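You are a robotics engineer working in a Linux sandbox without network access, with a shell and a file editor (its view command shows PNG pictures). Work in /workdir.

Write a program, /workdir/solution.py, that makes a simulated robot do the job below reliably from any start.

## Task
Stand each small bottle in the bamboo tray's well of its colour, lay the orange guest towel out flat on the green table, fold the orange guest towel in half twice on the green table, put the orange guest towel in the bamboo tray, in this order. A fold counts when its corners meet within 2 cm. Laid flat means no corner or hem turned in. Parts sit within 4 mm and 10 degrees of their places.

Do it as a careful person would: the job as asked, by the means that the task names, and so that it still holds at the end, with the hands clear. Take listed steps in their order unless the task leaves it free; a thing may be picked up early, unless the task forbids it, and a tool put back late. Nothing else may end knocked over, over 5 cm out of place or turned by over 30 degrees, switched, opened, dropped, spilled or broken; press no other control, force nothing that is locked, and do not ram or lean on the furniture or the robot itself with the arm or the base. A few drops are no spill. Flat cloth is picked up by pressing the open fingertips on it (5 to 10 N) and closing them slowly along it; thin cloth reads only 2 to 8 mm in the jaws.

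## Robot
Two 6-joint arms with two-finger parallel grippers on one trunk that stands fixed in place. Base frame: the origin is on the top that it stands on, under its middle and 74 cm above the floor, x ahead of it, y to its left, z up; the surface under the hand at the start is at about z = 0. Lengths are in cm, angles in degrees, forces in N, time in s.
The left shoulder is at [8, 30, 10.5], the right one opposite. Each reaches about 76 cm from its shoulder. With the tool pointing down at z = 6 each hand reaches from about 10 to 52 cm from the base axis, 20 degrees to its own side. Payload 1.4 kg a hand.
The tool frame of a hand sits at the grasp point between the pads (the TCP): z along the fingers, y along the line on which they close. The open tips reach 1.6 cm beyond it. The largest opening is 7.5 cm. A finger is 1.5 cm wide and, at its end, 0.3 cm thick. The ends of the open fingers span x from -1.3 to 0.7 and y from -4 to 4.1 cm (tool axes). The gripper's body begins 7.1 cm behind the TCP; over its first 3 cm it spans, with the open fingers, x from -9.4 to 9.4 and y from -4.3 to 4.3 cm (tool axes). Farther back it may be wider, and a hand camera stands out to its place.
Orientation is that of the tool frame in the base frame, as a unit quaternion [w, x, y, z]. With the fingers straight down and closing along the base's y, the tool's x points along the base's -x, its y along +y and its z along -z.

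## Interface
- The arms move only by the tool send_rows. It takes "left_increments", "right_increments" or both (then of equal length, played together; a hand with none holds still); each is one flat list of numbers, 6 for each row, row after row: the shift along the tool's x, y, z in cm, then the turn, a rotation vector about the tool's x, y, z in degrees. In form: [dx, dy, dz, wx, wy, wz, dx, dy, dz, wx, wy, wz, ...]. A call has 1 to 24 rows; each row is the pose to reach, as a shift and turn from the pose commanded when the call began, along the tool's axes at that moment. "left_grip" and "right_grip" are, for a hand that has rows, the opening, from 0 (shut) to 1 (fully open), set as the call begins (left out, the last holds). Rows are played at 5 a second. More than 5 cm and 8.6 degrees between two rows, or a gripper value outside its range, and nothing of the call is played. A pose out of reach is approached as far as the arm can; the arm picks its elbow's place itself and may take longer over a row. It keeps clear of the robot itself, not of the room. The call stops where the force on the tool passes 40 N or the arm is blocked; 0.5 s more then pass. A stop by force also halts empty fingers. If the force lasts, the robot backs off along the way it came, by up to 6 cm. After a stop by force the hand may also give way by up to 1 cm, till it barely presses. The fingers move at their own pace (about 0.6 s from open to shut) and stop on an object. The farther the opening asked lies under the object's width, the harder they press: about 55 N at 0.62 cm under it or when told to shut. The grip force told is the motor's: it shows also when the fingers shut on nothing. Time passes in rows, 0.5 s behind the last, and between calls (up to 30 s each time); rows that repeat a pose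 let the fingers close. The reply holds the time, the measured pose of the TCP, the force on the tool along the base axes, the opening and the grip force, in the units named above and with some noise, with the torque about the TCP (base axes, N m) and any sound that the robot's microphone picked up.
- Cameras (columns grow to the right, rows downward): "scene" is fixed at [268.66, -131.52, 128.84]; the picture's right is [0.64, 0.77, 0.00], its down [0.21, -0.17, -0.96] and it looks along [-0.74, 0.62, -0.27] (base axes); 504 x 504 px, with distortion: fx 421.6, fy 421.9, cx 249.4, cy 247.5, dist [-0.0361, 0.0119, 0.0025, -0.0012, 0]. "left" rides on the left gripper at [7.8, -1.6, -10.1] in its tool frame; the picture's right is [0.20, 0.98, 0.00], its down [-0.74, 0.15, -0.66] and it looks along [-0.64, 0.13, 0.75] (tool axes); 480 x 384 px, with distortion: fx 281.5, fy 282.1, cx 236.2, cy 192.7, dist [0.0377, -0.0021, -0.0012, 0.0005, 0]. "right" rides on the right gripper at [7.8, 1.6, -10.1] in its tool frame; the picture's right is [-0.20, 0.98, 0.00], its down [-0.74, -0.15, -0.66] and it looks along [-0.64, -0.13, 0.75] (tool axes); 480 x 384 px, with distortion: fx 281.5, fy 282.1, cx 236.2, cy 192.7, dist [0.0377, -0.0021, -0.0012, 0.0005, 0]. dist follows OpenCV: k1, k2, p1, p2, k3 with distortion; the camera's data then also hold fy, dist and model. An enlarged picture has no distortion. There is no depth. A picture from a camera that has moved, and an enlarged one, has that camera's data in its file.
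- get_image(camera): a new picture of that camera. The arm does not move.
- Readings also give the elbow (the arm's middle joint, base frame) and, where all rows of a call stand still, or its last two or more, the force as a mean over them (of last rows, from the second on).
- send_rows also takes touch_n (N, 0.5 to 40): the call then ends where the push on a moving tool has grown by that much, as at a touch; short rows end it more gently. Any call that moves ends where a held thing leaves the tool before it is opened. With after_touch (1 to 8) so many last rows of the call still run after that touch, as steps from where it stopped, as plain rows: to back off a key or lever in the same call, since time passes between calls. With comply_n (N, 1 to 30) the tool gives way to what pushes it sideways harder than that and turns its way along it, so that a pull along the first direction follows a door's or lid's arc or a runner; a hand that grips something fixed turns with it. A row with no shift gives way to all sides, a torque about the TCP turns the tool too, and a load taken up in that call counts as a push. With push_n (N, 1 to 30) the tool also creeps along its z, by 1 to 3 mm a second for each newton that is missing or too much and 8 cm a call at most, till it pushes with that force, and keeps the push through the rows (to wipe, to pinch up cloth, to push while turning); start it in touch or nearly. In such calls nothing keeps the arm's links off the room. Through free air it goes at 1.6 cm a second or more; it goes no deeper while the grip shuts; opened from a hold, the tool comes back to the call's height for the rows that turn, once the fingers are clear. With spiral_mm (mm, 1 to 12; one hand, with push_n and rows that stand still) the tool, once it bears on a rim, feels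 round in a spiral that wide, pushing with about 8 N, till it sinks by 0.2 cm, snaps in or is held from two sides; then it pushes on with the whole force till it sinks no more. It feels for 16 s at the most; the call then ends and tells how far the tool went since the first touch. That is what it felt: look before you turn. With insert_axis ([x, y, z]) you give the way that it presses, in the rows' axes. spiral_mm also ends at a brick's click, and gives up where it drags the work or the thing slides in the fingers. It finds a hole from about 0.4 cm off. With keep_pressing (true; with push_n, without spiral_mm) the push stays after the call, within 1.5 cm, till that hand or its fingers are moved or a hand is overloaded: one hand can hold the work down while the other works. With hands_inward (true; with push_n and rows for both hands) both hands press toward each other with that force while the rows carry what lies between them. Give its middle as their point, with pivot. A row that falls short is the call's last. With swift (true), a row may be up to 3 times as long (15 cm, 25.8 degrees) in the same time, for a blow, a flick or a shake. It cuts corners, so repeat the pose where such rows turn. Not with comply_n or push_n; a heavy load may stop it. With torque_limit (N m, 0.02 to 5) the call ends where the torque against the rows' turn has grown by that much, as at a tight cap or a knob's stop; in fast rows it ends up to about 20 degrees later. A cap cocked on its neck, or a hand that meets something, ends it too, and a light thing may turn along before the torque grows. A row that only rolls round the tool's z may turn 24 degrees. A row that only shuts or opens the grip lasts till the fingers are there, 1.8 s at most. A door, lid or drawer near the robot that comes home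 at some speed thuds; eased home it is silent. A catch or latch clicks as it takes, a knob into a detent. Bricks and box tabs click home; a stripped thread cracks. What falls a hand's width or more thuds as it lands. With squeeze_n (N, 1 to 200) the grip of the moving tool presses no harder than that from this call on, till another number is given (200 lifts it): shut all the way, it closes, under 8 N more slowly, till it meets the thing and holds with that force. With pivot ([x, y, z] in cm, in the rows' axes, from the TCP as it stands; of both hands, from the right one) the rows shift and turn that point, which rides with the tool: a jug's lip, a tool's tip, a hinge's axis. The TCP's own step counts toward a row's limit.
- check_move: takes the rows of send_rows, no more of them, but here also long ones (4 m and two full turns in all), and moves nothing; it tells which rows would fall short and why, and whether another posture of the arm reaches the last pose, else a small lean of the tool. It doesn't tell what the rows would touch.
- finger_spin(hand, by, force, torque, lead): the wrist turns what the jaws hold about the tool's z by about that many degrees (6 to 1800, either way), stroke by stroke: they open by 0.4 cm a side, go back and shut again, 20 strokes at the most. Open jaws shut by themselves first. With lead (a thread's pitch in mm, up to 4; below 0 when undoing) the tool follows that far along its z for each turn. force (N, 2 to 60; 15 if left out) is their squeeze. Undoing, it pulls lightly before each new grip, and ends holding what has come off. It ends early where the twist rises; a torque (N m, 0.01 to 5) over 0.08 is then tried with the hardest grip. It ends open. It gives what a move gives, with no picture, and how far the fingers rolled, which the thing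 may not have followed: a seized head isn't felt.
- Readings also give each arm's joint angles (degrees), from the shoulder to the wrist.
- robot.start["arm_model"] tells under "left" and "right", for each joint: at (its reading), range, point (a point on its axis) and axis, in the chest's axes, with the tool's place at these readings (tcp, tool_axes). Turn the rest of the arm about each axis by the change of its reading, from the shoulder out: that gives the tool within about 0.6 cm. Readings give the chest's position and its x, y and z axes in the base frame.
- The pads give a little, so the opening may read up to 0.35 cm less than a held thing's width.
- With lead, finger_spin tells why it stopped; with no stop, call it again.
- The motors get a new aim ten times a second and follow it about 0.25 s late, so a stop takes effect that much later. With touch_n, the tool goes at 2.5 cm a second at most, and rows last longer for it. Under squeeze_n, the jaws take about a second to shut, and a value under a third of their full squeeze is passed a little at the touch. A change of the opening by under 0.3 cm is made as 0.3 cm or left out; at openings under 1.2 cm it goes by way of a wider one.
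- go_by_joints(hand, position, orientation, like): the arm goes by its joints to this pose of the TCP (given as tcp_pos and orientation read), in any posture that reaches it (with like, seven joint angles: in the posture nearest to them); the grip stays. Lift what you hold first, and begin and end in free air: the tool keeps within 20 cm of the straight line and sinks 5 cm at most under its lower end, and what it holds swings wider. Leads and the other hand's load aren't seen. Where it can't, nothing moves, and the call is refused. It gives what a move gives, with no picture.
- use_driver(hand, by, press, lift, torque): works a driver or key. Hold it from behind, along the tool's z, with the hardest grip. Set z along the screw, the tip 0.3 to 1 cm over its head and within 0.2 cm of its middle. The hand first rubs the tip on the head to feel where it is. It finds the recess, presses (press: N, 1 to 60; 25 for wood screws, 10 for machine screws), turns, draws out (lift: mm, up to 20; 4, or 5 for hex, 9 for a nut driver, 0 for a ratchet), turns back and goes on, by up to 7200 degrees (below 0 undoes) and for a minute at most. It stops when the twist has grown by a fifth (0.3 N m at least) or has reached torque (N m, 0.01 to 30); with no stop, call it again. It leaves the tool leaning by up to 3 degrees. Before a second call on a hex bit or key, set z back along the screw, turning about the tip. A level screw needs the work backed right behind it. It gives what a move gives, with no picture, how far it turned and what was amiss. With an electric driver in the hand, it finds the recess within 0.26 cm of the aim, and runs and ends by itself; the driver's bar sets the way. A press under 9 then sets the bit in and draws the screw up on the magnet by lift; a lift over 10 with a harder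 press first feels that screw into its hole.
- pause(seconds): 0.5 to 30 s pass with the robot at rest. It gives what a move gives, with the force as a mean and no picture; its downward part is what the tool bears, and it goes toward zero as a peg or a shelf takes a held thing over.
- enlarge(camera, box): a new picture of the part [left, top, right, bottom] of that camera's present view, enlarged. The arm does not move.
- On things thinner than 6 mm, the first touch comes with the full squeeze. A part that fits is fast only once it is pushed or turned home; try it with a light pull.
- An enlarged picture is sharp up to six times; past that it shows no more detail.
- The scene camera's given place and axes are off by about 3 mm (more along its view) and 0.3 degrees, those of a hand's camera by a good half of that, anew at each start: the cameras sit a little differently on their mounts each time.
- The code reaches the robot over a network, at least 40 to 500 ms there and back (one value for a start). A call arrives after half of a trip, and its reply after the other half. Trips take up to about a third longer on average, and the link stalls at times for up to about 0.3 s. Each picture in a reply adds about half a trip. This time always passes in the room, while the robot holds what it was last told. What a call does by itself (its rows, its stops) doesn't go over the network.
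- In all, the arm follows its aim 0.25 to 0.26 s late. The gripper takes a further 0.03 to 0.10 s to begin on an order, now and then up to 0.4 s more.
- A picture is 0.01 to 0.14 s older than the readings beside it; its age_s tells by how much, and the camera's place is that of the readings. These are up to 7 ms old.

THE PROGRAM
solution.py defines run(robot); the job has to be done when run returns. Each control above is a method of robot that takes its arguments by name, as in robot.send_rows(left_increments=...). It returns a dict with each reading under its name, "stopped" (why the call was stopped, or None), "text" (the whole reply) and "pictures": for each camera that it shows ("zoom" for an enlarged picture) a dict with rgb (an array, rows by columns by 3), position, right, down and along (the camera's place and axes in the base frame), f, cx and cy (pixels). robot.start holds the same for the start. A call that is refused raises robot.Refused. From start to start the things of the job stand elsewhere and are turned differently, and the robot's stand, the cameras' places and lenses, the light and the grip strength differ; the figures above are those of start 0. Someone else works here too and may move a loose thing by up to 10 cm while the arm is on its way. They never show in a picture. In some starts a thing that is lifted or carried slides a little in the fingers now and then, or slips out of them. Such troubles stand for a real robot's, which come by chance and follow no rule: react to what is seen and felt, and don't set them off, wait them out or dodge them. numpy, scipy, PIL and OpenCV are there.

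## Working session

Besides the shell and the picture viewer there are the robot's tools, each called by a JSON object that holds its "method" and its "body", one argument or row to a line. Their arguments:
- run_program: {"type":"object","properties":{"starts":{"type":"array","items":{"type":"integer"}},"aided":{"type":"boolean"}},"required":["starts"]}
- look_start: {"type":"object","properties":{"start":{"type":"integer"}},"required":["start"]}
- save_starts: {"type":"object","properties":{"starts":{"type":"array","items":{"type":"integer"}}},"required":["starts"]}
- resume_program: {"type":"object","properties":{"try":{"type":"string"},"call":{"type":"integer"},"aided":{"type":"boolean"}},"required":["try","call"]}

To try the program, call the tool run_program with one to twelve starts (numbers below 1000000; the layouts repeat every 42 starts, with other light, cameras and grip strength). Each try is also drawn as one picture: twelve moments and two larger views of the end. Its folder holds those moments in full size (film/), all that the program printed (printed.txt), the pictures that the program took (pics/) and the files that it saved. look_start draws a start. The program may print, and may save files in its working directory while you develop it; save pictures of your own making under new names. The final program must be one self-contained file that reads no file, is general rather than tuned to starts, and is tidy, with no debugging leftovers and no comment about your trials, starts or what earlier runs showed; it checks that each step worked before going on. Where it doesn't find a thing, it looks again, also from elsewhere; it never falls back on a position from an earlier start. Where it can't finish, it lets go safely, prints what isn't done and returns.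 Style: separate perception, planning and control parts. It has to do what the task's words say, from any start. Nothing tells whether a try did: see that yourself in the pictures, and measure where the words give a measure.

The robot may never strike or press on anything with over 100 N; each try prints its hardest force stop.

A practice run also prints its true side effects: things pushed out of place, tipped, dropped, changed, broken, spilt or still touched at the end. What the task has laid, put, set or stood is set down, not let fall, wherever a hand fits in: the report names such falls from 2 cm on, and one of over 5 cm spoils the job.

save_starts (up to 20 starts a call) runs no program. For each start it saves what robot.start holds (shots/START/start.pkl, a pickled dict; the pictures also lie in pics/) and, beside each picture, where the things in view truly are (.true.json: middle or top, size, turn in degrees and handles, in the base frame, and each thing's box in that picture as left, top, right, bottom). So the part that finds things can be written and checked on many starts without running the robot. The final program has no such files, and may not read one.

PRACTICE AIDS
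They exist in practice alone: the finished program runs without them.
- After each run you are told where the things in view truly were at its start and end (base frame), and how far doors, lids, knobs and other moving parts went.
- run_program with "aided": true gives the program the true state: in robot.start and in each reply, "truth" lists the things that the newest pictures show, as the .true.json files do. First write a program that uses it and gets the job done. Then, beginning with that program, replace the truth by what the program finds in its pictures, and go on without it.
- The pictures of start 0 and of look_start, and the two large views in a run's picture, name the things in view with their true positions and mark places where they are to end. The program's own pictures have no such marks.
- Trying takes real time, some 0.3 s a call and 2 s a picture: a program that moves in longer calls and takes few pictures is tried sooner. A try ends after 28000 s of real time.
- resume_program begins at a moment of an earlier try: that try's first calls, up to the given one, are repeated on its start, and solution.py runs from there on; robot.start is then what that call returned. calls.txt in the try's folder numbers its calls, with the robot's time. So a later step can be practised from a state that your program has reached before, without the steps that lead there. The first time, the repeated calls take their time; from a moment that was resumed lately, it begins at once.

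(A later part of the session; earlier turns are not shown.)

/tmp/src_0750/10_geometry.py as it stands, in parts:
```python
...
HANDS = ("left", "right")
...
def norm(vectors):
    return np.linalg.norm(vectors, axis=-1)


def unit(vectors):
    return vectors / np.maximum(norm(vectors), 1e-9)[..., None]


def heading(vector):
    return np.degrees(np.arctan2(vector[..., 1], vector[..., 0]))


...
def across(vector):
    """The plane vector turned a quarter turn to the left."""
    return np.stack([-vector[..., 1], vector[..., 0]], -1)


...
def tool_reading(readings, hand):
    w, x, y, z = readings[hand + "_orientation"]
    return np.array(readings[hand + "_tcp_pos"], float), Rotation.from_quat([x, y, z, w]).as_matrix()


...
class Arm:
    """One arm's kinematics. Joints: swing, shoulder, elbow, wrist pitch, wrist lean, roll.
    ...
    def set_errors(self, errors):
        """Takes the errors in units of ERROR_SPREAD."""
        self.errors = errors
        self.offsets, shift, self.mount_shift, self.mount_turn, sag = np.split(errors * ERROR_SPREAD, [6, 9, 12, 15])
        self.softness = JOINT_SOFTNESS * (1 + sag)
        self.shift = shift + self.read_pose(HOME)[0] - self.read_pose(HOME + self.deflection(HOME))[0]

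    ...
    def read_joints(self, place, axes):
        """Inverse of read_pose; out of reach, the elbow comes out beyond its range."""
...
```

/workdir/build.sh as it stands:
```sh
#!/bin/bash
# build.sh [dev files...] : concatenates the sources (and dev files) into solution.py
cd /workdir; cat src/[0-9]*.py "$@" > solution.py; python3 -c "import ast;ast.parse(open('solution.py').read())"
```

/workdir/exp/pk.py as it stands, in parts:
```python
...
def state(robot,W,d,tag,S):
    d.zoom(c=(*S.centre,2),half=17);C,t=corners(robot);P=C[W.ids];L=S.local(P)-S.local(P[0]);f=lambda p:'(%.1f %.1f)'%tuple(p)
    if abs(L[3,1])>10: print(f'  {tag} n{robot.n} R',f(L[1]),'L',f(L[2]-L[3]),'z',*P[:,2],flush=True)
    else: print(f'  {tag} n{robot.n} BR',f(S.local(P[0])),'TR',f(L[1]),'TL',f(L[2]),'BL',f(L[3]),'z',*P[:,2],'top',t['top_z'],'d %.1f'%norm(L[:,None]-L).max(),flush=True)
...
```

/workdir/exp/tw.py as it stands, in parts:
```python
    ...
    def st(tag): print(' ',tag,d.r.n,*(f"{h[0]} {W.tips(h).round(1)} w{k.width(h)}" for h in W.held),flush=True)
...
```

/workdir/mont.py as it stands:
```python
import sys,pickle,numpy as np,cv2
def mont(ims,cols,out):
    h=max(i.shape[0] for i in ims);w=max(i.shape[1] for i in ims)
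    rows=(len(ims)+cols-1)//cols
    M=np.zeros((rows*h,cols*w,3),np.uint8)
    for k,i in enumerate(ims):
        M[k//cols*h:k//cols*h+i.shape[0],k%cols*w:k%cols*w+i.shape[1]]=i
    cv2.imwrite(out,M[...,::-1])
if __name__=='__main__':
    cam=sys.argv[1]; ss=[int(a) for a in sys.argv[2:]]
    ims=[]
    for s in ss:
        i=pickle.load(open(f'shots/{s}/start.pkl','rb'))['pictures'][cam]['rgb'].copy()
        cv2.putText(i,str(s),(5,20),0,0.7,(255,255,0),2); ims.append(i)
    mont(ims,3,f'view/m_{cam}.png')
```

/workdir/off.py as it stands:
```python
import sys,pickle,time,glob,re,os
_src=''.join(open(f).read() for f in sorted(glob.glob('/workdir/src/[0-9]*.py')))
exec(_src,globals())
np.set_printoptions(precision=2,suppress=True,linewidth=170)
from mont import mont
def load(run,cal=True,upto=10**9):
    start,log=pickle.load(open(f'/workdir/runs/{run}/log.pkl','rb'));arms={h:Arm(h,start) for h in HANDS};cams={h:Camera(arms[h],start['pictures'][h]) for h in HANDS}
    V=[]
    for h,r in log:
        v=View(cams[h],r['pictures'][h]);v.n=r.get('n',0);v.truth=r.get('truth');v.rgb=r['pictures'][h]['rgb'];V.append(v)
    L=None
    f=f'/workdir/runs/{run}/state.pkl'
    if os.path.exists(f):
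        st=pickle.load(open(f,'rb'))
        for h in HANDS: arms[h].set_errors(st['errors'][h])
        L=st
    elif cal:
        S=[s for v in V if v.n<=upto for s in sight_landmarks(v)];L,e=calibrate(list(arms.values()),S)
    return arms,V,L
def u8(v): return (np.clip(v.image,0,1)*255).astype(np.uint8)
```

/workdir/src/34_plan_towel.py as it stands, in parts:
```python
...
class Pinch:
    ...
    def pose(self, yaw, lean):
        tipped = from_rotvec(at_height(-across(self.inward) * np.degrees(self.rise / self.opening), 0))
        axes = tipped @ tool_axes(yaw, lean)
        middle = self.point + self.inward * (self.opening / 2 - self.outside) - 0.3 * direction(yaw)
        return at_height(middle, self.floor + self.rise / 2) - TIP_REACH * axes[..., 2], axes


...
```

View /workdir/view/m.png

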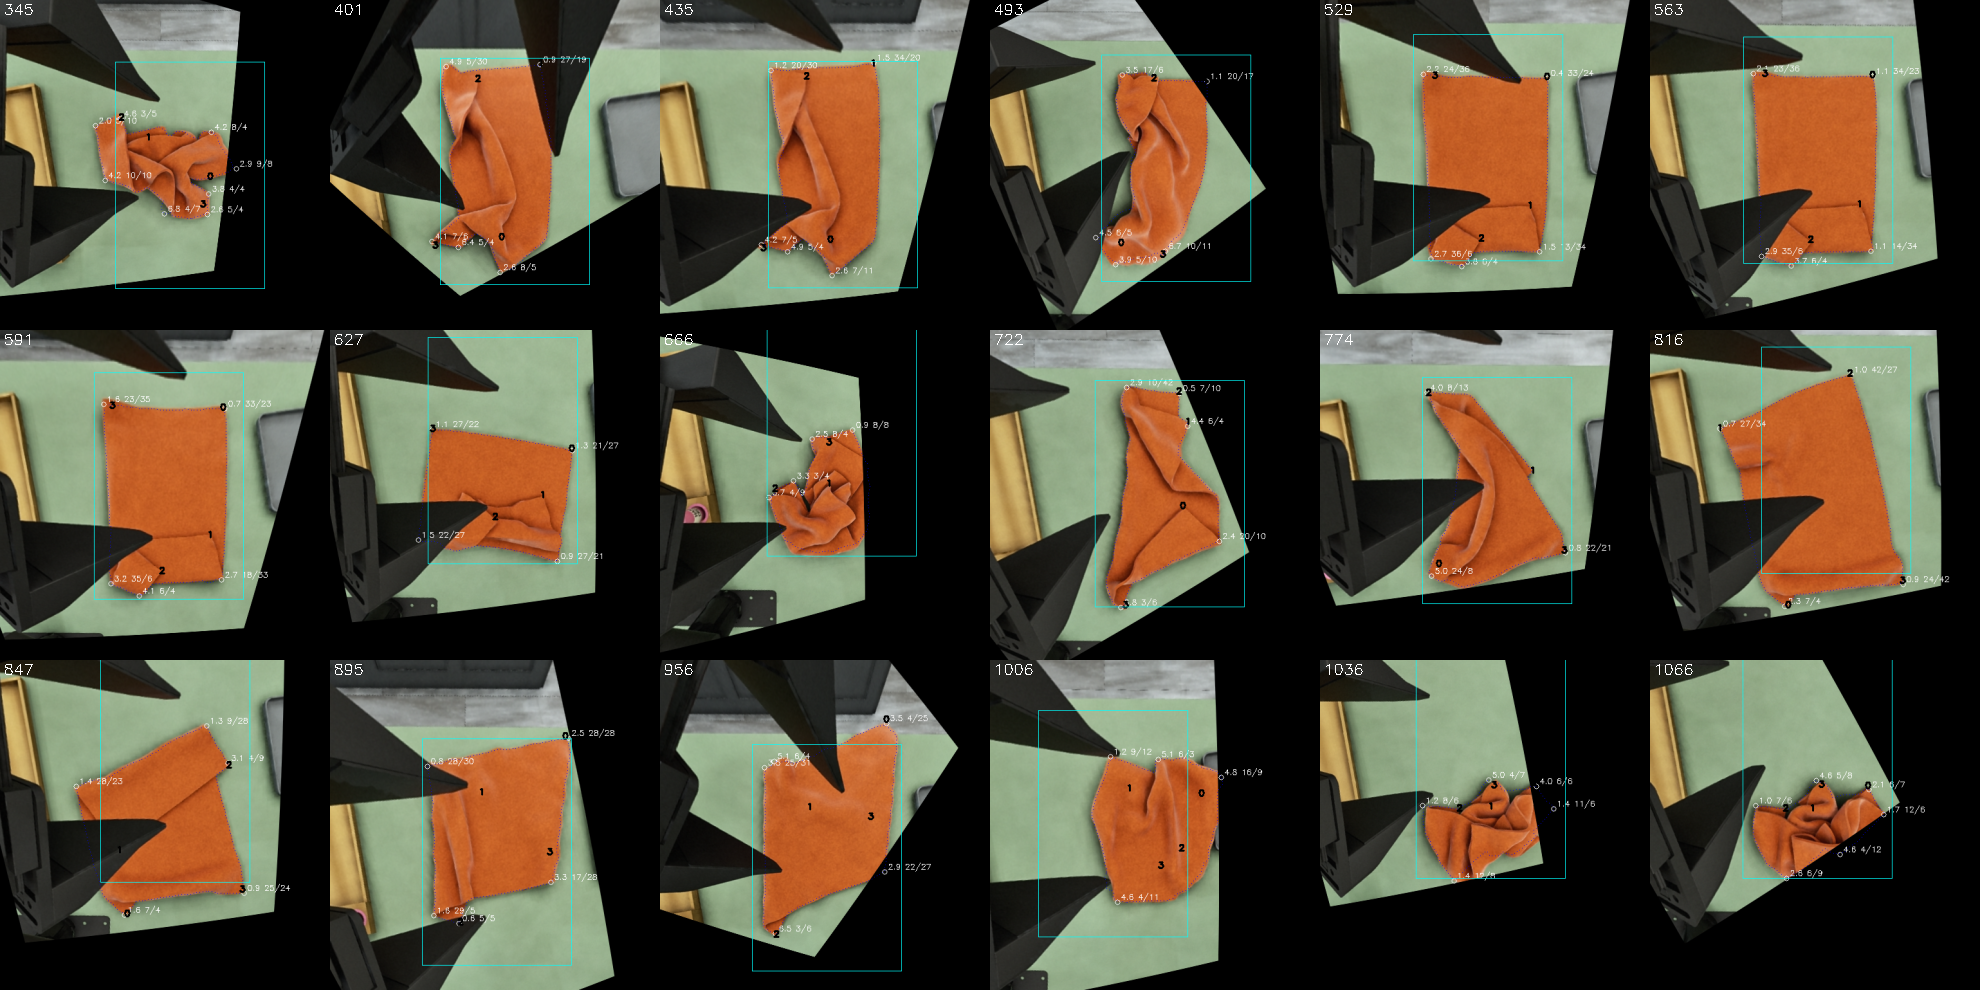

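```bash
cd /workdir && export OMP_NUM_THREADS=1; ./build.sh; cat > t76.py <<'EOF'
"""edge pinches: geometry at the press and the outcome"""
from off import *
A=np.array
out=[]
for run in sorted(glob.glob('runs/05[345]_*')+glob.glob('runs/06[45]_*')):
    if not os.path.exists(run+'/trace.pkl'): continue
    start,log=pickle.load(open(run+'/log.pkl','rb'));st=pickle.load(open(run+'/state.pkl','rb'));T=pickle.load(open(run+'/trace.pkl','rb'))
    arms={h:Arm(h,start) for h in HANDS}
    for h in HANDS: arms[h].set_errors(st['errors'][h])
    tr={}
    for h,v in log:
        o=[o for o in v['truth'] or [] if 'towel' in o['name']]
        if o: tr[v['n']]=o[0]
    del log
    for i,(n,name,k,r) in enumerate(T[:-3]):
        if k.get('push_n')==7 and 'insert_axis' in k and 'left_increments' in k and 'right_increments' in k and T[i+1][2].get('left_grip')==0 and T[i+1][2].get('right_grip')==0:
            o=tr[max(m for m in tr if m<=n)];C=A(o['own_corners'])
            for h in HANDS:
                q=arms[h].read_joints(*tool_reading(r,h));p,R=arms[h].pose(q);w=r[h+'_width'];tip=p+1.6*R[:,2]
                F=A([tip+s*R[:,1]*w/2-0.3*R[:,0] for s in (1,-1)]);j=norm(C[:,:2]-tip[:2]).argmin();mid=A(o['centre'][:2]);F=F[np.argsort(-norm(F[:,:2]-mid))] if norm(C[j,:2]-tip[:2])>3.5 else F[np.argsort(norm(F[:,:2]-C[j,:2]))]
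                u=unit(F[1,:2]-F[0,:2]);rel=C[j,:2]-F[0,:2]
                p2=arms[h].pose(arms[h].read_joints(*tool_reading(T[i+1][3],h)))[0];p0=arms[h].pose(arms[h].read_joints(*tool_reading(T[i-1][3],h)))[0]
                out.append(dict(run=run[5:],n=n,h=h,c=j,along=rel@u,side=rel@across(u),cz=C[j,2],zo=F[0,2],zi=F[1,2],lean=np.degrees(np.arccos(-R[2,2])),reach=norm(tip[:2]-arms[h].base[:2]),Fz=(r.get(h+'_mean force') or r[h+'_wrist_force'])[2],w=T[i+2][3][h+'_width'],w1=T[i+1][3][h+'_width'],open=o['lies_open'],drop=p0[2]-p[2],dz=p2[2]-p[2],u=heading(u),tip=tip,stop=r['stopped']))
pickle.dump(out,open('pinches.pkl','wb'))
EOF
python t76.py; cat > t77.py <<'EOF'
import pickle,numpy as np
P=pickle.load(open('pinches.pkl','rb'));print(len(P))
f=lambda p:'%s n%d %s c%d al %.1f sd %.1f cz %.1f | zo %.2f zi %.2f lean %.0f reach %.0f Fz %.1f drop %.1f dz %.2f u %.0f op %.2f w %.2f/%.2f'%tuple(p[k] if k!='h' else p[k][0] for k in 'run n h c along side cz zo zi lean reach Fz drop dz u open w1 w'.split())
for p in P:
    if p['w']<.12: print(f(p))
G=[p for p in P if p['w']>=.12 and np.hypot(p['along'],p['side'])<4]
for k in 'along side cz zo zi lean reach Fz drop dz'.split(): print(k,np.percentile([p[k] for p in G],[2,10,50,90,98]).round(2))
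EOF
python t77.py
```

```text
572
053_start11 n486 l c3 al 5.5 sd 2.3 cz 0.3 | zo 1.11 zi 1.35 lean 6 reach 21 Fz 8.8 drop -0.1 dz -0.09 u -5 op 0.28 w 0.00/0.00
053_start11 n510 l c2 al 5.7 sd -1.2 cz 0.3 | zo 0.77 zi 0.97 lean 3 reach 30 Fz 6.6 drop 0.2 dz 0.00 u 170 op 0.28 w 0.00/0.00
053_start11 n510 r c1 al -0.5 sd -0.7 cz 0.3 | zo 0.67 zi 0.46 lean 5 reach 33 Fz 6.3 drop 0.5 dz 0.04 u -12 op 0.28 w 0.00/0.00
053_start11 n531 l c3 al -1.1 sd -2.2 cz 0.3 | zo 1.12 zi 0.88 lean 6 reach 22 Fz 6.8 drop 0.2 dz -0.00 u 170 op 0.29 w 0.00/0.00
053_start11 n555 l c2 al 5.7 sd -0.7 cz 0.3 | zo 0.81 zi 0.99 lean 3 reach 30 Fz 7.1 drop 0.2 dz 0.05 u 166 op 0.29 w 0.00/0.00
053_start11 n555 r c1 al -0.3 sd -1.2 cz 0.3 | zo 0.67 zi 0.47 lean 3 reach 33 Fz 6.2 drop 0.6 dz 0.07 u -13 op 0.29 w 0.00/0.00
053_start11 n576 l c3 al 5.3 sd 1.7 cz 0.3 | zo 0.74 zi 0.97 lean 6 reach 22 Fz 5.9 drop 0.3 dz 0.00 u -7 op 0.29 w 0.00/0.00
053_start11 n600 l c2 al 5.8 sd -1.2 cz 0.3 | zo 0.77 zi 0.96 lean 3 reach 31 Fz 7.2 drop 0.3 dz 0.04 u 165 op 0.29 w 0.00/0.00
053_start11 n630 l c3 al -1.3 sd -1.8 cz 0.3 | zo 1.02 zi 0.81 lean 5 reach 22 Fz 6.5 drop 0.1 dz -0.02 u 171 op 0.29 w 0.00/0.00
053_start11 n651 l c2 al 6.1 sd -1.6 cz 0.3 | zo 0.71 zi 0.91 lean 3 reach 31 Fz 6.5 drop 0.3 dz 0.04 u 165 op 0.29 w 0.00/0.00
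053_start11 n675 l c2 al 6.0 sd -2.1 cz 0.3 | zo 0.63 zi 0.82 lean 3 reach 32 Fz 6.5 drop 0.5 dz 0.08 u 179 op 0.30 w 0.00/0.00
053_start16 n487 l c2 al 12.8 sd -0.9 cz 3.7 | zo -0.05 zi 0.15 lean 13 reach 52 Fz 4.1 drop 1.1 dz 0.10 u 143 op 0.43 w 0.00/0.00
053_start22 n514 l c2 al 0.6 sd -1.2 cz 1.2 | zo 0.57 zi 0.37 lean 29 reach 57 Fz 5.0 drop 1.0 dz 0.08 u 47 op 0.74 w 0.00/0.00
053_start28 n340 r c0 al 6.1 sd 1.1 cz 0.3 | zo 0.23 zi 0.43 lean 3 reach 26 Fz 4.3 drop 0.8 dz 0.07 u 111 op 0.27 w 0.00/0.00
053_start28 n562 l c2 al 0.6 sd -0.9 cz -0.3 | zo 0.21 zi 0.41 lean 29 reach 53 Fz 5.6 drop 0.8 dz -0.27 u -164 op 0.92 w 0.00/0.00
053_start32 n861 l c2 al 17.1 sd 1.1 cz 0.8 | zo 0.68 zi 0.88 lean 20 reach 43 Fz 6.2 drop 0.4 dz -0.03 u -0 op 0.67 w 0.00/0.00
053_start37 n547 r c0 al 1.3 sd 0.1 cz 0.4 | zo 0.58 zi 0.78 lean 16 reach 26 Fz 4.8 drop 0.5 dz 0.08 u 35 op 0.99 w 0.00/0.00
053_start39 n798 l c3 al -2.3 sd 1.0 cz 0.3 | zo 0.32 zi 0.50 lean 3 reach 16 Fz 4.4 drop 0.6 dz -0.01 u -0 op 1.00 w 0.00/0.00
054_start48 n395 l c3 al 7.7 sd 1.9 cz 0.3 | zo 0.82 zi 1.01 lean 3 reach 34 Fz 7.1 drop 0.2 dz 0.10 u 84 op 0.40 w 0.00/0.00
054_start60 n408 l c3 al -0.3 sd 0.4 cz 0.3 | zo 0.86 zi 0.65 lean 13 reach 22 Fz 7.3 drop 0.3 dz 0.05 u -179 op 0.72 w 0.00/0.00
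054_start74 n490 l c0 al 0.6 sd -0.4 cz 0.7 | zo 0.47 zi 0.68 lean 34 reach 59 Fz 4.0 drop 0.6 dz 0.09 u -128 op 0.58 w 0.00/0.00
054_start74 n517 l c1 al 0.9 sd 1.5 cz 0.3 | zo 0.36 zi 0.55 lean 16 reach 46 Fz 6.3 drop 0.7 dz 0.16 u 18 op 0.58 w 0.11/0.11
064_start48 n49 l c2 al 1.3 sd -0.3 cz 2.8 | zo 0.35 zi 0.41 lean 5 reach 52 Fz 5.3 drop 0.9 dz 0.02 u 137 op 0.27 w 0.00/0.00
064_start52 n140 l c3 al 3.3 sd 4.6 cz 0.3 | zo 0.31 zi 0.50 lean 21 reach 47 Fz 5.8 drop 0.9 dz 0.05 u 180 op 0.60 w 0.00/0.00
064_start52 n168 l c2 al 10.9 sd -5.5 cz 2.2 | zo 0.92 zi 1.13 lean 8 reach 27 Fz 6.1 drop 0.2 dz 0.05 u 2 op 0.57 w 0.00/0.00
064_start63 n109 l c2 al 0.1 sd -0.7 cz 0.3 | zo 0.09 zi 0.29 lean 13 reach 49 Fz 5.4 drop 1.0 dz 0.01 u -128 op 0.68 w 0.00/0.00
064_start70 n111 l c2 al 1.2 sd 4.9 cz 1.0 | zo 0.29 zi 0.48 lean 24 reach 48 Fz 5.4 drop 0.7 dz -0.00 u -171 op 0.74 w 0.00/0.00
065_start67 n482 l c2 al 0.6 sd -0.4 cz 0.3 | zo 0.15 zi 0.35 lean 28 reach 53 Fz 5.2 drop 1.2 dz 0.12 u -161 op 0.93 w 0.00/0.00
065_start80 n408 l c2 al 4.4 sd 4.7 cz 1.1 | zo 0.53 zi 0.75 lean 37 reach 52 Fz 5.9 drop 0.7 dz 0.09 u -167 op 0.58 w 0.00/0.00
065_start80 n536 r c0 al 0.3 sd 0.7 cz 0.5 | zo -0.01 zi 0.20 lean 24 reach 52 Fz 5.2 drop 1.2 dz 0.06 u 157 op 0.67 w 0.00/0.00
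065_start80 n570 r c0 al 0.4 sd 0.8 cz 0.3 | zo 0.05 zi 0.25 lean 28 reach 53 Fz 5.3 drop 1.1 dz 0.04 u 160 op 0.66 w 0.00/0.00
065_start80 n1046 l c2 al 11.3 sd -8.0 cz 0.3 | zo 0.34 zi 0.54 lean 8 reach 19 Fz 4.4 drop 0.7 dz -0.10 u 38 op 0.22 w 0.00/0.00
along [-0.56  0.23  0.77  1.54  1.75]
side [-1.87 -1.39 -0.16  1.47  1.95]
cz [0.3 0.3 0.3 2.  2.8]
zo [-0.4  -0.2   0.23  0.62  0.96]
zi [-0.21 -0.03  0.39  0.79  1.03]
lean [ 2.91  3.17  8.42 28.73 37.24]
reach [13.88 17.88 42.04 53.43 57.98]
Fz [2.96 3.74 4.9  6.12 7.46]
drop [0.17 0.42 0.81 1.31 1.5 ]
dz [-0.    0.02  0.07  0.16  0.31]
```

```bash
cd /workdir && cat > t77.py <<'EOF'
import pickle,numpy as np
P=[p for p in pickle.load(open('pinches.pkl','rb')) if np.hypot(p['along'],p['side'])<3 and p['open']>.55 and not p['run'].startswith('053_start11')]
for l0,l1 in ((0,12),(12,22),(22,50)):
    for s0,s1 in ((0,.5),(.5,.95),(.95,1.4),(1.4,3)):
        G=[p for p in P if l0<=p['lean']<l1 and s0<=abs(p['side'])<s1];w=np.array([p['w'] for p in G])
        if G: print(f'lean {l0}-{l1} side {s0}-{s1} n {len(G)} miss {(w<.12).sum()} weak {((w>=.12)&(w<.225)).sum()} w {np.median(w):.2f} along {np.median([p["along"] for p in G]):.1f}')
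for p in sorted(P,key=lambda p:p['w']):
    if p['lean']>=20 and p['w']<.235: print('%s n%d %s c%d al %.1f sd %.1f cz %.1f | zo %.2f lean %.0f reach %.0f u %.0f w %.2f'%tuple(p[k] if k!='h' else p[k][0] for k in 'run n h c along side cz zo lean reach u w'.split()))
EOF
python t77.py
```

```text
lean 0-12 side 0-0.5 n 46 miss 0 weak 3 w 0.25 along 0.9
lean 0-12 side 0.5-0.95 n 43 miss 0 weak 2 w 0.25 along 0.9
lean 0-12 side 0.95-1.4 n 44 miss 1 weak 2 w 0.26 along 0.7
lean 0-12 side 1.4-3 n 48 miss 0 weak 0 w 0.27 along 0.6
lean 12-22 side 0-0.5 n 17 miss 2 weak 2 w 0.23 along 1.1
lean 12-22 side 0.5-0.95 n 13 miss 1 weak 0 w 0.25 along 1.0
lean 12-22 side 0.95-1.4 n 18 miss 0 weak 2 w 0.24 along 0.8
lean 12-22 side 1.4-3 n 16 miss 1 weak 1 w 0.28 along 0.6
lean 22-50 side 0-0.5 n 17 miss 2 weak 3 w 0.24 along 0.5
lean 22-50 side 0.5-0.95 n 23 miss 3 weak 4 w 0.23 along 0.4
lean 22-50 side 0.95-1.4 n 16 miss 1 weak 5 w 0.26 along 0.4
lean 22-50 side 1.4-3 n 13 miss 0 weak 1 w 0.26 along 0.8
053_start22 n514 l c2 al 0.6 sd -1.2 cz 1.2 | zo 0.57 lean 29 reach 57 u 47 w 0.00
053_start28 n562 l c2 al 0.6 sd -0.9 cz -0.3 | zo 0.21 lean 29 reach 53 u -164 w 0.00
054_start74 n490 l c0 al 0.6 sd -0.4 cz 0.7 | zo 0.47 lean 34 reach 59 u -128 w 0.00
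065_start67 n482 l c2 al 0.6 sd -0.4 cz 0.3 | zo 0.15 lean 28 reach 53 u -161 w 0.00
065_start80 n536 r c0 al 0.3 sd 0.7 cz 0.5 | zo -0.01 lean 24 reach 52 u 157 w 0.00
065_start80 n570 r c0 al 0.4 sd 0.8 cz 0.3 | zo 0.05 lean 28 reach 53 u 160 w 0.00
053_start7 n390 l c2 al 0.8 sd -0.1 cz 0.3 | zo 0.27 lean 29 reach 56 u -140 w 0.16
053_start16 n396 l c2 al 0.3 sd -1.0 cz 0.3 | zo -0.06 lean 25 reach 52 u -152 w 0.17
064_start52 n104 r c1 al 0.2 sd -0.0 cz 0.3 | zo -0.04 lean 33 reach 56 u 150 w 0.18
065_start80 n823 r c2 al 0.5 sd 0.5 cz 0.5 | zo 0.11 lean 37 reach 60 u 152 w 0.18
054_start47 n525 l c3 al 1.3 sd 1.0 cz 2.6 | zo 0.87 lean 28 reach 24 u -24 w 0.20
055_start74 n199 l c0 al 0.4 sd -0.7 cz 0.6 | zo 0.53 lean 38 reach 61 u -123 w 0.21
053_start39 n476 r c0 al 1.0 sd 1.8 cz 0.3 | zo 0.09 lean 37 reach 58 u 165 w 0.22
054_start55 n434 l c3 al 1.0 sd -1.3 cz 1.1 | zo 0.28 lean 28 reach 52 u 176 w 0.22
055_start52 n178 l c2 al 0.8 sd -0.6 cz 1.1 | zo 0.13 lean 29 reach 54 u -158 w 0.22
055_start55 n149 l c3 al 0.8 sd -1.2 cz 1.0 | zo 0.16 lean 20 reach 51 u -173 w 0.22
055_start55 n296 r c0 al 0.3 sd 0.9 cz 0.3 | zo -0.17 lean 25 reach 51 u 160 w 0.22
064_start55 n119 l c2 al 0.9 sd -1.2 cz 0.3 | zo 0.21 lean 29 reach 56 u -149 w 0.22
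065_start66 n390 l c2 al 0.2 sd -0.7 cz 0.3 | zo 0.20 lean 33 reach 55 u -160 w 0.22
065_start78 n468 l c2 al 0.4 sd -1.3 cz 0.3 | zo 0.32 lean 37 reach 57 u -159 w 0.22
053_start16 n396 r c1 al 0.6 sd 0.7 cz 0.3 | zo -0.08 lean 37 reach 58 u 161 w 0.23
053_start22 n514 r c1 al 0.1 sd 0.3 cz 0.3 | zo -0.20 lean 29 reach 53 u 143 w 0.23
053_start7 n390 r c1 al 0.1 sd 0.7 cz 0.3 | zo -0.24 lean 25 reach 51 u 161 w 0.23
054_start74 n441 l c1 al 0.9 sd 1.5 cz 0.3 | zo 0.71 lean 37 reach 52 u 7 w 0.23
055_start70 n175 l c3 al 0.7 sd 1.4 cz 0.9 | zo 0.75 lean 24 reach 20 u -24 w 0.23
055_start74 n315 l c1 al 0.4 sd -1.5 cz 0.4 | zo 0.36 lean 29 reach 56 u -143 w 0.23
065_start67 n394 r c1 al 0.4 sd 0.9 cz 0.3 | zo -0.03 lean 33 reach 58 u 150 w 0.23
065_start72 n476 l c2 al 0.9 sd -1.3 cz 0.4 | zo 0.09 lean 20 reach 49 u -169 w 0.23
065_start75 n445 l c2 al 0.7 sd -0.9 cz 0.7 | zo 0.27 lean 28 reach 53 u -164 w 0.23
065_start77 n453 r c1 al 1.4 sd 0.9 cz 0.3 | zo 0.06 lean 28 reach 51 u 162 w 0.23
065_start83 n391 r c1 al 0.5 sd 0.3 cz 0.3 | zo -0.26 lean 28 reach 57 u 143 w 0.23
```

```bash
cd /workdir && for r in 056 057 058 059 060; do echo == $r; grep -v STOPPED runs/${r}_start51/printed.txt | cut -c1-150 | head -16; done; ls runs/057_start51/pics | head -40 | grep png | tr '\n' ' '
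```

```text
== 056
 n11 t605 S2>2 0.52 sz [21.3 28.2] rag 0.4 at [31. -2.] 28 off (-0.0 -0.9) (0.2 -1.3) d 1.3
  half n13 R (-0.0 -0.9) L (0.2 -1.3) z 0.3 1.0 1.2 0.9
  fold 0 w 0.46 0.61   down n36 BR (10.6 -6.9) TR (-0.2 -0.9) TL (0.4 3.2) BL (-0.0 3.2) z 0.3 1.2 4.7 4.0 top 4.7 d 4.1
  right gone n41 BR (10.6 -6.9) TR (-0.2 -0.9) TL (0.4 3.2) BL (-0.0 3.1) z 0.3 1.2 4.6 4.0 top 4.6 d 4.1
[43.65 -7.68  2.83] [-0.02 -0.33 -0.94]
30 [-0.26  0.11 -0.96] [-38.64  58.04  37.69  69.53  -8.27  63.57] 2.6928645087879843 2.790596552215285
  tilt 30 n43 BR (10.7 -7.7) TR (-0.2 -0.8) TL (0.1 3.2) BL (-0.2 3.2) z 0.3 1.3 4.9 4.2 top 4.9 d 4.0
[44.15 -8.23  2.8 ] 0.43
55 [-0.44  0.45 -0.77] [-40.78  57.54  38.32  68.51  -1.51  69.01] 3.3190994392039883 2.8155324212178305
  tilt 55 n45 BR (11.0 -8.1) TR (-0.3 -0.8) TL (-0.2 3.2) BL (-0.5 3.1) z 0.3 1.4 4.9 4.2 top 4.9 d 3.9
[44.59 -8.64  2.53] 0.43
  open n48 BR (10.9 -8.1) TR (-0.2 -0.8) TL (0.4 2.0) BL (-0.4 2.2) z 0.3 1.2 4.6 3.5 top 4.6 d 3.1
  back n50 BR (10.8 -8.1) TR (-0.1 -0.8) TL (0.5 -1.2) BL (0.3 1.1) z 0.3 0.8 1.4 2.0 top 3.0 d 2.3
 n62 t690 S2>3 0.28 sz [22.8 14.6] rag 0.5 at [36. -8.] 23 off (-0.0 -0.9) (0.6 -1.1) (0.2 1.1) d 2.3
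  packet n64 BR (10.1 -6.6) TR (-0.0 -0.9) TL (0.6 -1.1) BL (0.2 1.1) z 0.3 0.8 1.4 2.0 top 3.0 d 2.3
== 057
 n14 t608 S2>2 0.52 sz [21.3 28.3] rag 0.4 at [31. -2.] 28 off (-0.0 -0.9) (0.2 -1.3) d 1.3
  fold 0 w 0.43 0.61  n52 t677 S2>3 0.28 sz [22.9 14.6] rag 0.5 at [35. -7.] 28 off (-0.0 -0.9) (0.8 -1.0) (0.6 0.9) d 1.9
  packet n54 BR (9.9 -6.6) TR (-0.0 -0.9) TL (0.8 -1.0) BL (0.6 0.9) z 0.3 0.8 1.3 2.0 top 3.8 d 1.9
  comb right z 0.8 miss [-0.1 -0.  -0. ] [2. 1. 5.] moved [ 0.  -0.2 -0.1] 2.96 [2. 1. 7.]
  combed n60 BR (9.9 -6.1) TR (-0.1 -0.5) TL (0.7 -1.2) BL (0.7 0.3) z 0.2 0.2 0.9 2.8 top 3.8 d 1.5
  off n66 BR (9.8 -6.8) TR (-0.1 -1.0) TL (0.7 -1.3) BL (1.1 0.6) z 0.3 0.8 1.3 2.2 top 3.8 d 2.0
  comb right z 0.4 miss [-0.2  0.1 -0.3] [4. 1. 5.] moved [-0.  -0.1  0.1] 2.93 [3. 2. 5.]
  fence n73 BR (10.0 -6.9) TR (-0.3 -0.6) TL (0.3 -0.9) BL (0.5 0.4) z 0.2 1.0 1.5 2.7 top 3.8 d 1.3
  off n79 BR (9.9 -7.5) TR (-0.4 -0.9) TL (0.4 -1.2) BL (0.9 0.6) z 0.3 0.8 1.4 2.1 top 3.8 d 1.9
 n90 t739 S3>3 0.28 sz [22.7 14.4] rag 0.7 at [35. -8.] 24 off (-0.3 -1.0) (0.4 -1.2) (0.8 0.6) d 1.9
  pressed n108 BR (9.9 -7.5) TR (-0.4 -0.9) TL (0.3 -1.2) BL (0.9 0.6) z 0.3 0.8 1.4 2.1 top 3.8 d 1.9
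w 0.84   shut n113 BR (9.8 -7.9) TR (-0.3 -1.0) TL (0.4 -1.1) BL (0.7 0.7) z 0.3 0.8 1.4 2.1 top 4.1 d 2.0
  lifted n115 BR (9.4 -7.6) TR (-0.3 -0.8) TL (0.4 -1.0) BL (0.7 0.7) z 0.3 0.8 1.4 2.1 top 5.2 d 1.9
   tow [31.  8.  6.] [[0.0, -1.0, 0.5], [0.7, -0.9, 1.0], [0.6, 0.8, 1.8]]
   tow [33. 25.  6.] [[-0.3, -0.9, 0.5], [0.3, -1.0, 1.0], [0.9, 0.6, 1.8]]
   tow [34. 38.  6.] [[-0.5, -0.6, 0.4], [0.3, -0.8, 1.0], [0.9, 0.8, 1.8]]
== 058
 n14 t609 S2>2 0.52 sz [21.3 28.3] rag 0.4 at [31. -2.] 28 off (-0.0 -0.9) (0.2 -1.3) d 1.3
30 {'left': array([-22.,  21., 106.,  53., -10.,  19.]), 'right': array([ 73.,  31.,  89.,  61., -10., -46.])}
45 {'left': array([-24.,  20., 106.,  52.,  -9.,   6.]), 'right': array([ 73.,  31.,  89.,  61., -10., -46.])}
60 {'left': array([-26.,  22., 102.,  55.,  -9.,  -7.]), 'right': array([ 71.,  34.,  84.,  65.,  -8., -45.])}
75 {'left': array([-27.,  21., 104.,  53., -10., -20.]), 'right': array([ 70.,  37.,  80.,  69.,  -5., -45.])}
  fold 0    pressed (-0.8 -1.0 0.2) T (0.1 -1.5 0.9) B (-0.1 -0.3 0.6) BR (0.4 -27.7 0.3)
w 0.35 0.61    shut (-2.1 -2.0 0.4) T (-1.3 -2.6 1.6) B (-2.0 -1.9 1.2) BR (0.2 -27.4 0.3)
   down (-1.3 1.9 2.7) T (-0.4 2.8 3.6) B (-1.4 2.0 3.2) BR (0.0 0.0 0.3)
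 n59 t690 S2>3 0.28 sz [22.7 14.4] rag 1.2 at [35. -7.] 29 off (-0.0 -0.9) (1.3 0.3) (-0.3 1.1) d 2.0
  packet n61 BR (9.9 -6.7) TR (-0.0 -0.9) TL (1.3 0.3) BL (-0.3 1.1) z 0.3 0.9 1.9 2.2 top 4.1 d 2.0
== 059
 n14 t608 S2>2 0.52 sz [21.4 28.2] rag 0.4 at [31. -2.] 28 off (-0.0 -0.9) (0.2 -1.3) d 1.3
  fold 0    pressed (-2.7 -1.5 0.4) T (-0.1 -1.4 1.1) B (-0.3 -0.2 0.9) BR (0.3 -27.7 0.3)
w 0.43 0.58    shut (-3.2 -2.7 0.5) T (-0.7 -2.4 2.3) B (-1.2 -2.3 1.8) BR (0.2 -27.4 0.3)
 regrip 45    tilted (-2.9 0.5) T (-1.7 1.9) B (-2.0 1.3) w 0.41 z [ 0.13 -0.72 -0.69] [1. 1. 2.]
   loose (-3.2 0.9) T (-2.0 1.9) B (-2.2 1.2) w 1.62 z [ 0.13 -0.72 -0.68] [ 1.  0. -0.]
   advanced (-3.9 1.0) T (-2.8 1.8) B (-2.9 1.2) w 1.62 z [ 0.13 -0.72 -0.69] [ 0.  0. -1.]
   regripped (-3.8 0.8) T (-2.9 1.8) B (-3.1 1.3) w 0.38 z [ 0.13 -0.72 -0.68] [1. 1. 3.]
   upright (-2.8 1.3) T (-2.6 2.5) B (-2.5 2.0) w 0.38 z [-0.14 -0.23 -0.96] [-2.  1.  1.]
   down (-2.2 3.1 2.8) T (0.6 3.5 4.2) B (-0.0 3.5 3.7) BR (0.0 0.0 0.3)
 n68 t692 S2>3 0.28 sz [22.6 14.7] rag 0.5 at [35. -8.] 27 off (-0.1 -1.0) (0.8 -1.1) (0.3 0.8) d 2.0
  packet n70 BR (10.2 -6.3) TR (-0.1 -1.0) TL (0.8 -1.1) BL (0.3 0.8) z 0.3 0.8 1.3 2.1 top 3.5 d 2.0
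== 060
 n11 t694 S3>3 0.28 sz [22.6 14.6] rag 0.4 at [35. -7.] 28 off (-0.0 -0.9) (0.8 -1.0) (0.6 0.9) d 1.9
  packet n13 BR (10.1 -6.6) TR (-0.0 -0.9) TL (0.8 -1.0) BL (0.6 0.9) z 0.3 0.8 1.3 2.0 top 3.8 d 1.9
   pressed (-1.6 2.0 1.1) TR (-0.1 -0.8 0.5) TL (0.8 -1.0 1.1) BL (0.8 1.1 2.4) w 3.8 BR [10.2 -6.5]
   shut (-1.7 1.8 1.4) TR (-0.3 -0.2 0.4) TL (0.6 0.3 0.9) BL (0.5 1.6 3.4) w 0.72 BR [10.2 -5.3]
   lifted (-1.4 1.7 3.1) TR (0.0 0.7 1.6) TL (0.9 0.6 2.3) BL (0.7 1.8 5.0) w 0.61 BR [10.  -4.9]
   pulled (-1.3 0.9 2.9) TR (0.2 0.2 1.2) TL (0.9 0.1 2.0) BL (0.7 1.2 4.8) w 0.64 BR [ 9.9 -5.3]
  nipped n34 BR (10.1 -5.4) TR (0.0 -1.7) TL (0.7 -1.8) BL (1.2 -0.2) z 0.3 0.3 0.8 2.4 top 3.8 d 2.0
329_scene.png 331_zoom.png 335_right.png 338_right.png 341_right.png 343_zoom.png 346_left.png 347_right.png 362_left.png 363_right.png 378_right.png 381_right.png 383_zoom.png 384_zoom.png 391_zoom.png 392_right.png 397_zoom.png 404_zoom.png 405_right.png 410_zoom.png 
```

```bash
cd /workdir && ls && wc -l src/*.py && cat build.sh && free -m
```

```text
__pycache__
bt.py
build.sh
cal0.pkl
cal0.py
cal1.py
cal2.pkl
cals.pkl
chk.pkl
col0.py
col3.pkl
dev.py
ds
ds.py
dsl.py
ed.py
exp
fake.py
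kin0.py
lay.py
lay2.py
lib0.py
lm.py
mont.py
mrun.py
off.py
p1.py
p2.py
p3.py
p4.py
p5.py
per0.py
pics
pinches.pkl
pm.py
pnp0.py
runs
shots
sim.py
slides.pkl
solution.py
sph.pkl
src
start0
stops.py
summ.py
t1.py
t10.py
t11.py
t12.py
t13.py
t14.py
t15.py
t16.py
t17.py
t18.py
t19.py
t2.py
t20.py
t21.py
t22.py
t23.py
t24.py
t25.py
t26.py
t27.py
t28.py
t29.py
t3.py
t30.py
t31.py
t32.py
t33.py
t34.py
t35.py
t36.py
t37.py
t38.py
t39.py
t4.py
t40.py
t41.py
t42.py
t43.py
t44.py
t45.py
t46.py
t47.py
t48.py
t49.py
t5.py
t50.py
t51.py
t52.py
t53.py
t54.py
t55.py
t56.py
t57.py
t58.py
t59.py
t6.py
t60.py
t61.py
t62.py
t63.py
t64.py
t65.py
t66.py
t67.py
t68.py
t7.py
t70.py
t71.py
t72.py
t73.py
t74.py
t75.py
t76.py
t77.py
t8.py
t9.py
tcal.py
tcal2.py
tcal3.py
tcal4.py
tcal5.py
tcal6.py
tcal7.py
tcol.py
tcol2.py
tcol3.py
tmap.py
tr.py
view
   348 src/10_geometry.py
   313 src/20_perception.py
   103 src/22_map.py
   143 src/24_outline.py
    99 src/30_planning.py
   130 src/32_plan_bottles.py
   336 src/34_plan_towel.py
   116 src/40_control.py
    74 src/45_skills.py
   175 src/50_survey.py
   242 src/55_bottles.py
   415 src/60_towel.py
    19 src/70_main.py
  2513 total
#!/bin/bash
# build.sh [dev files...] : concatenates the sources (and dev files) into solution.py
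cd /workdir; cat src/[0-9]*.py "$@" > solution.py; python3 -c "import ast;ast.parse(open('solution.py').read())"
               total        used        free      shared  buff/cache   available
Mem:            3984         336        3234          13         655        3648
Swap:              0           0           0
```

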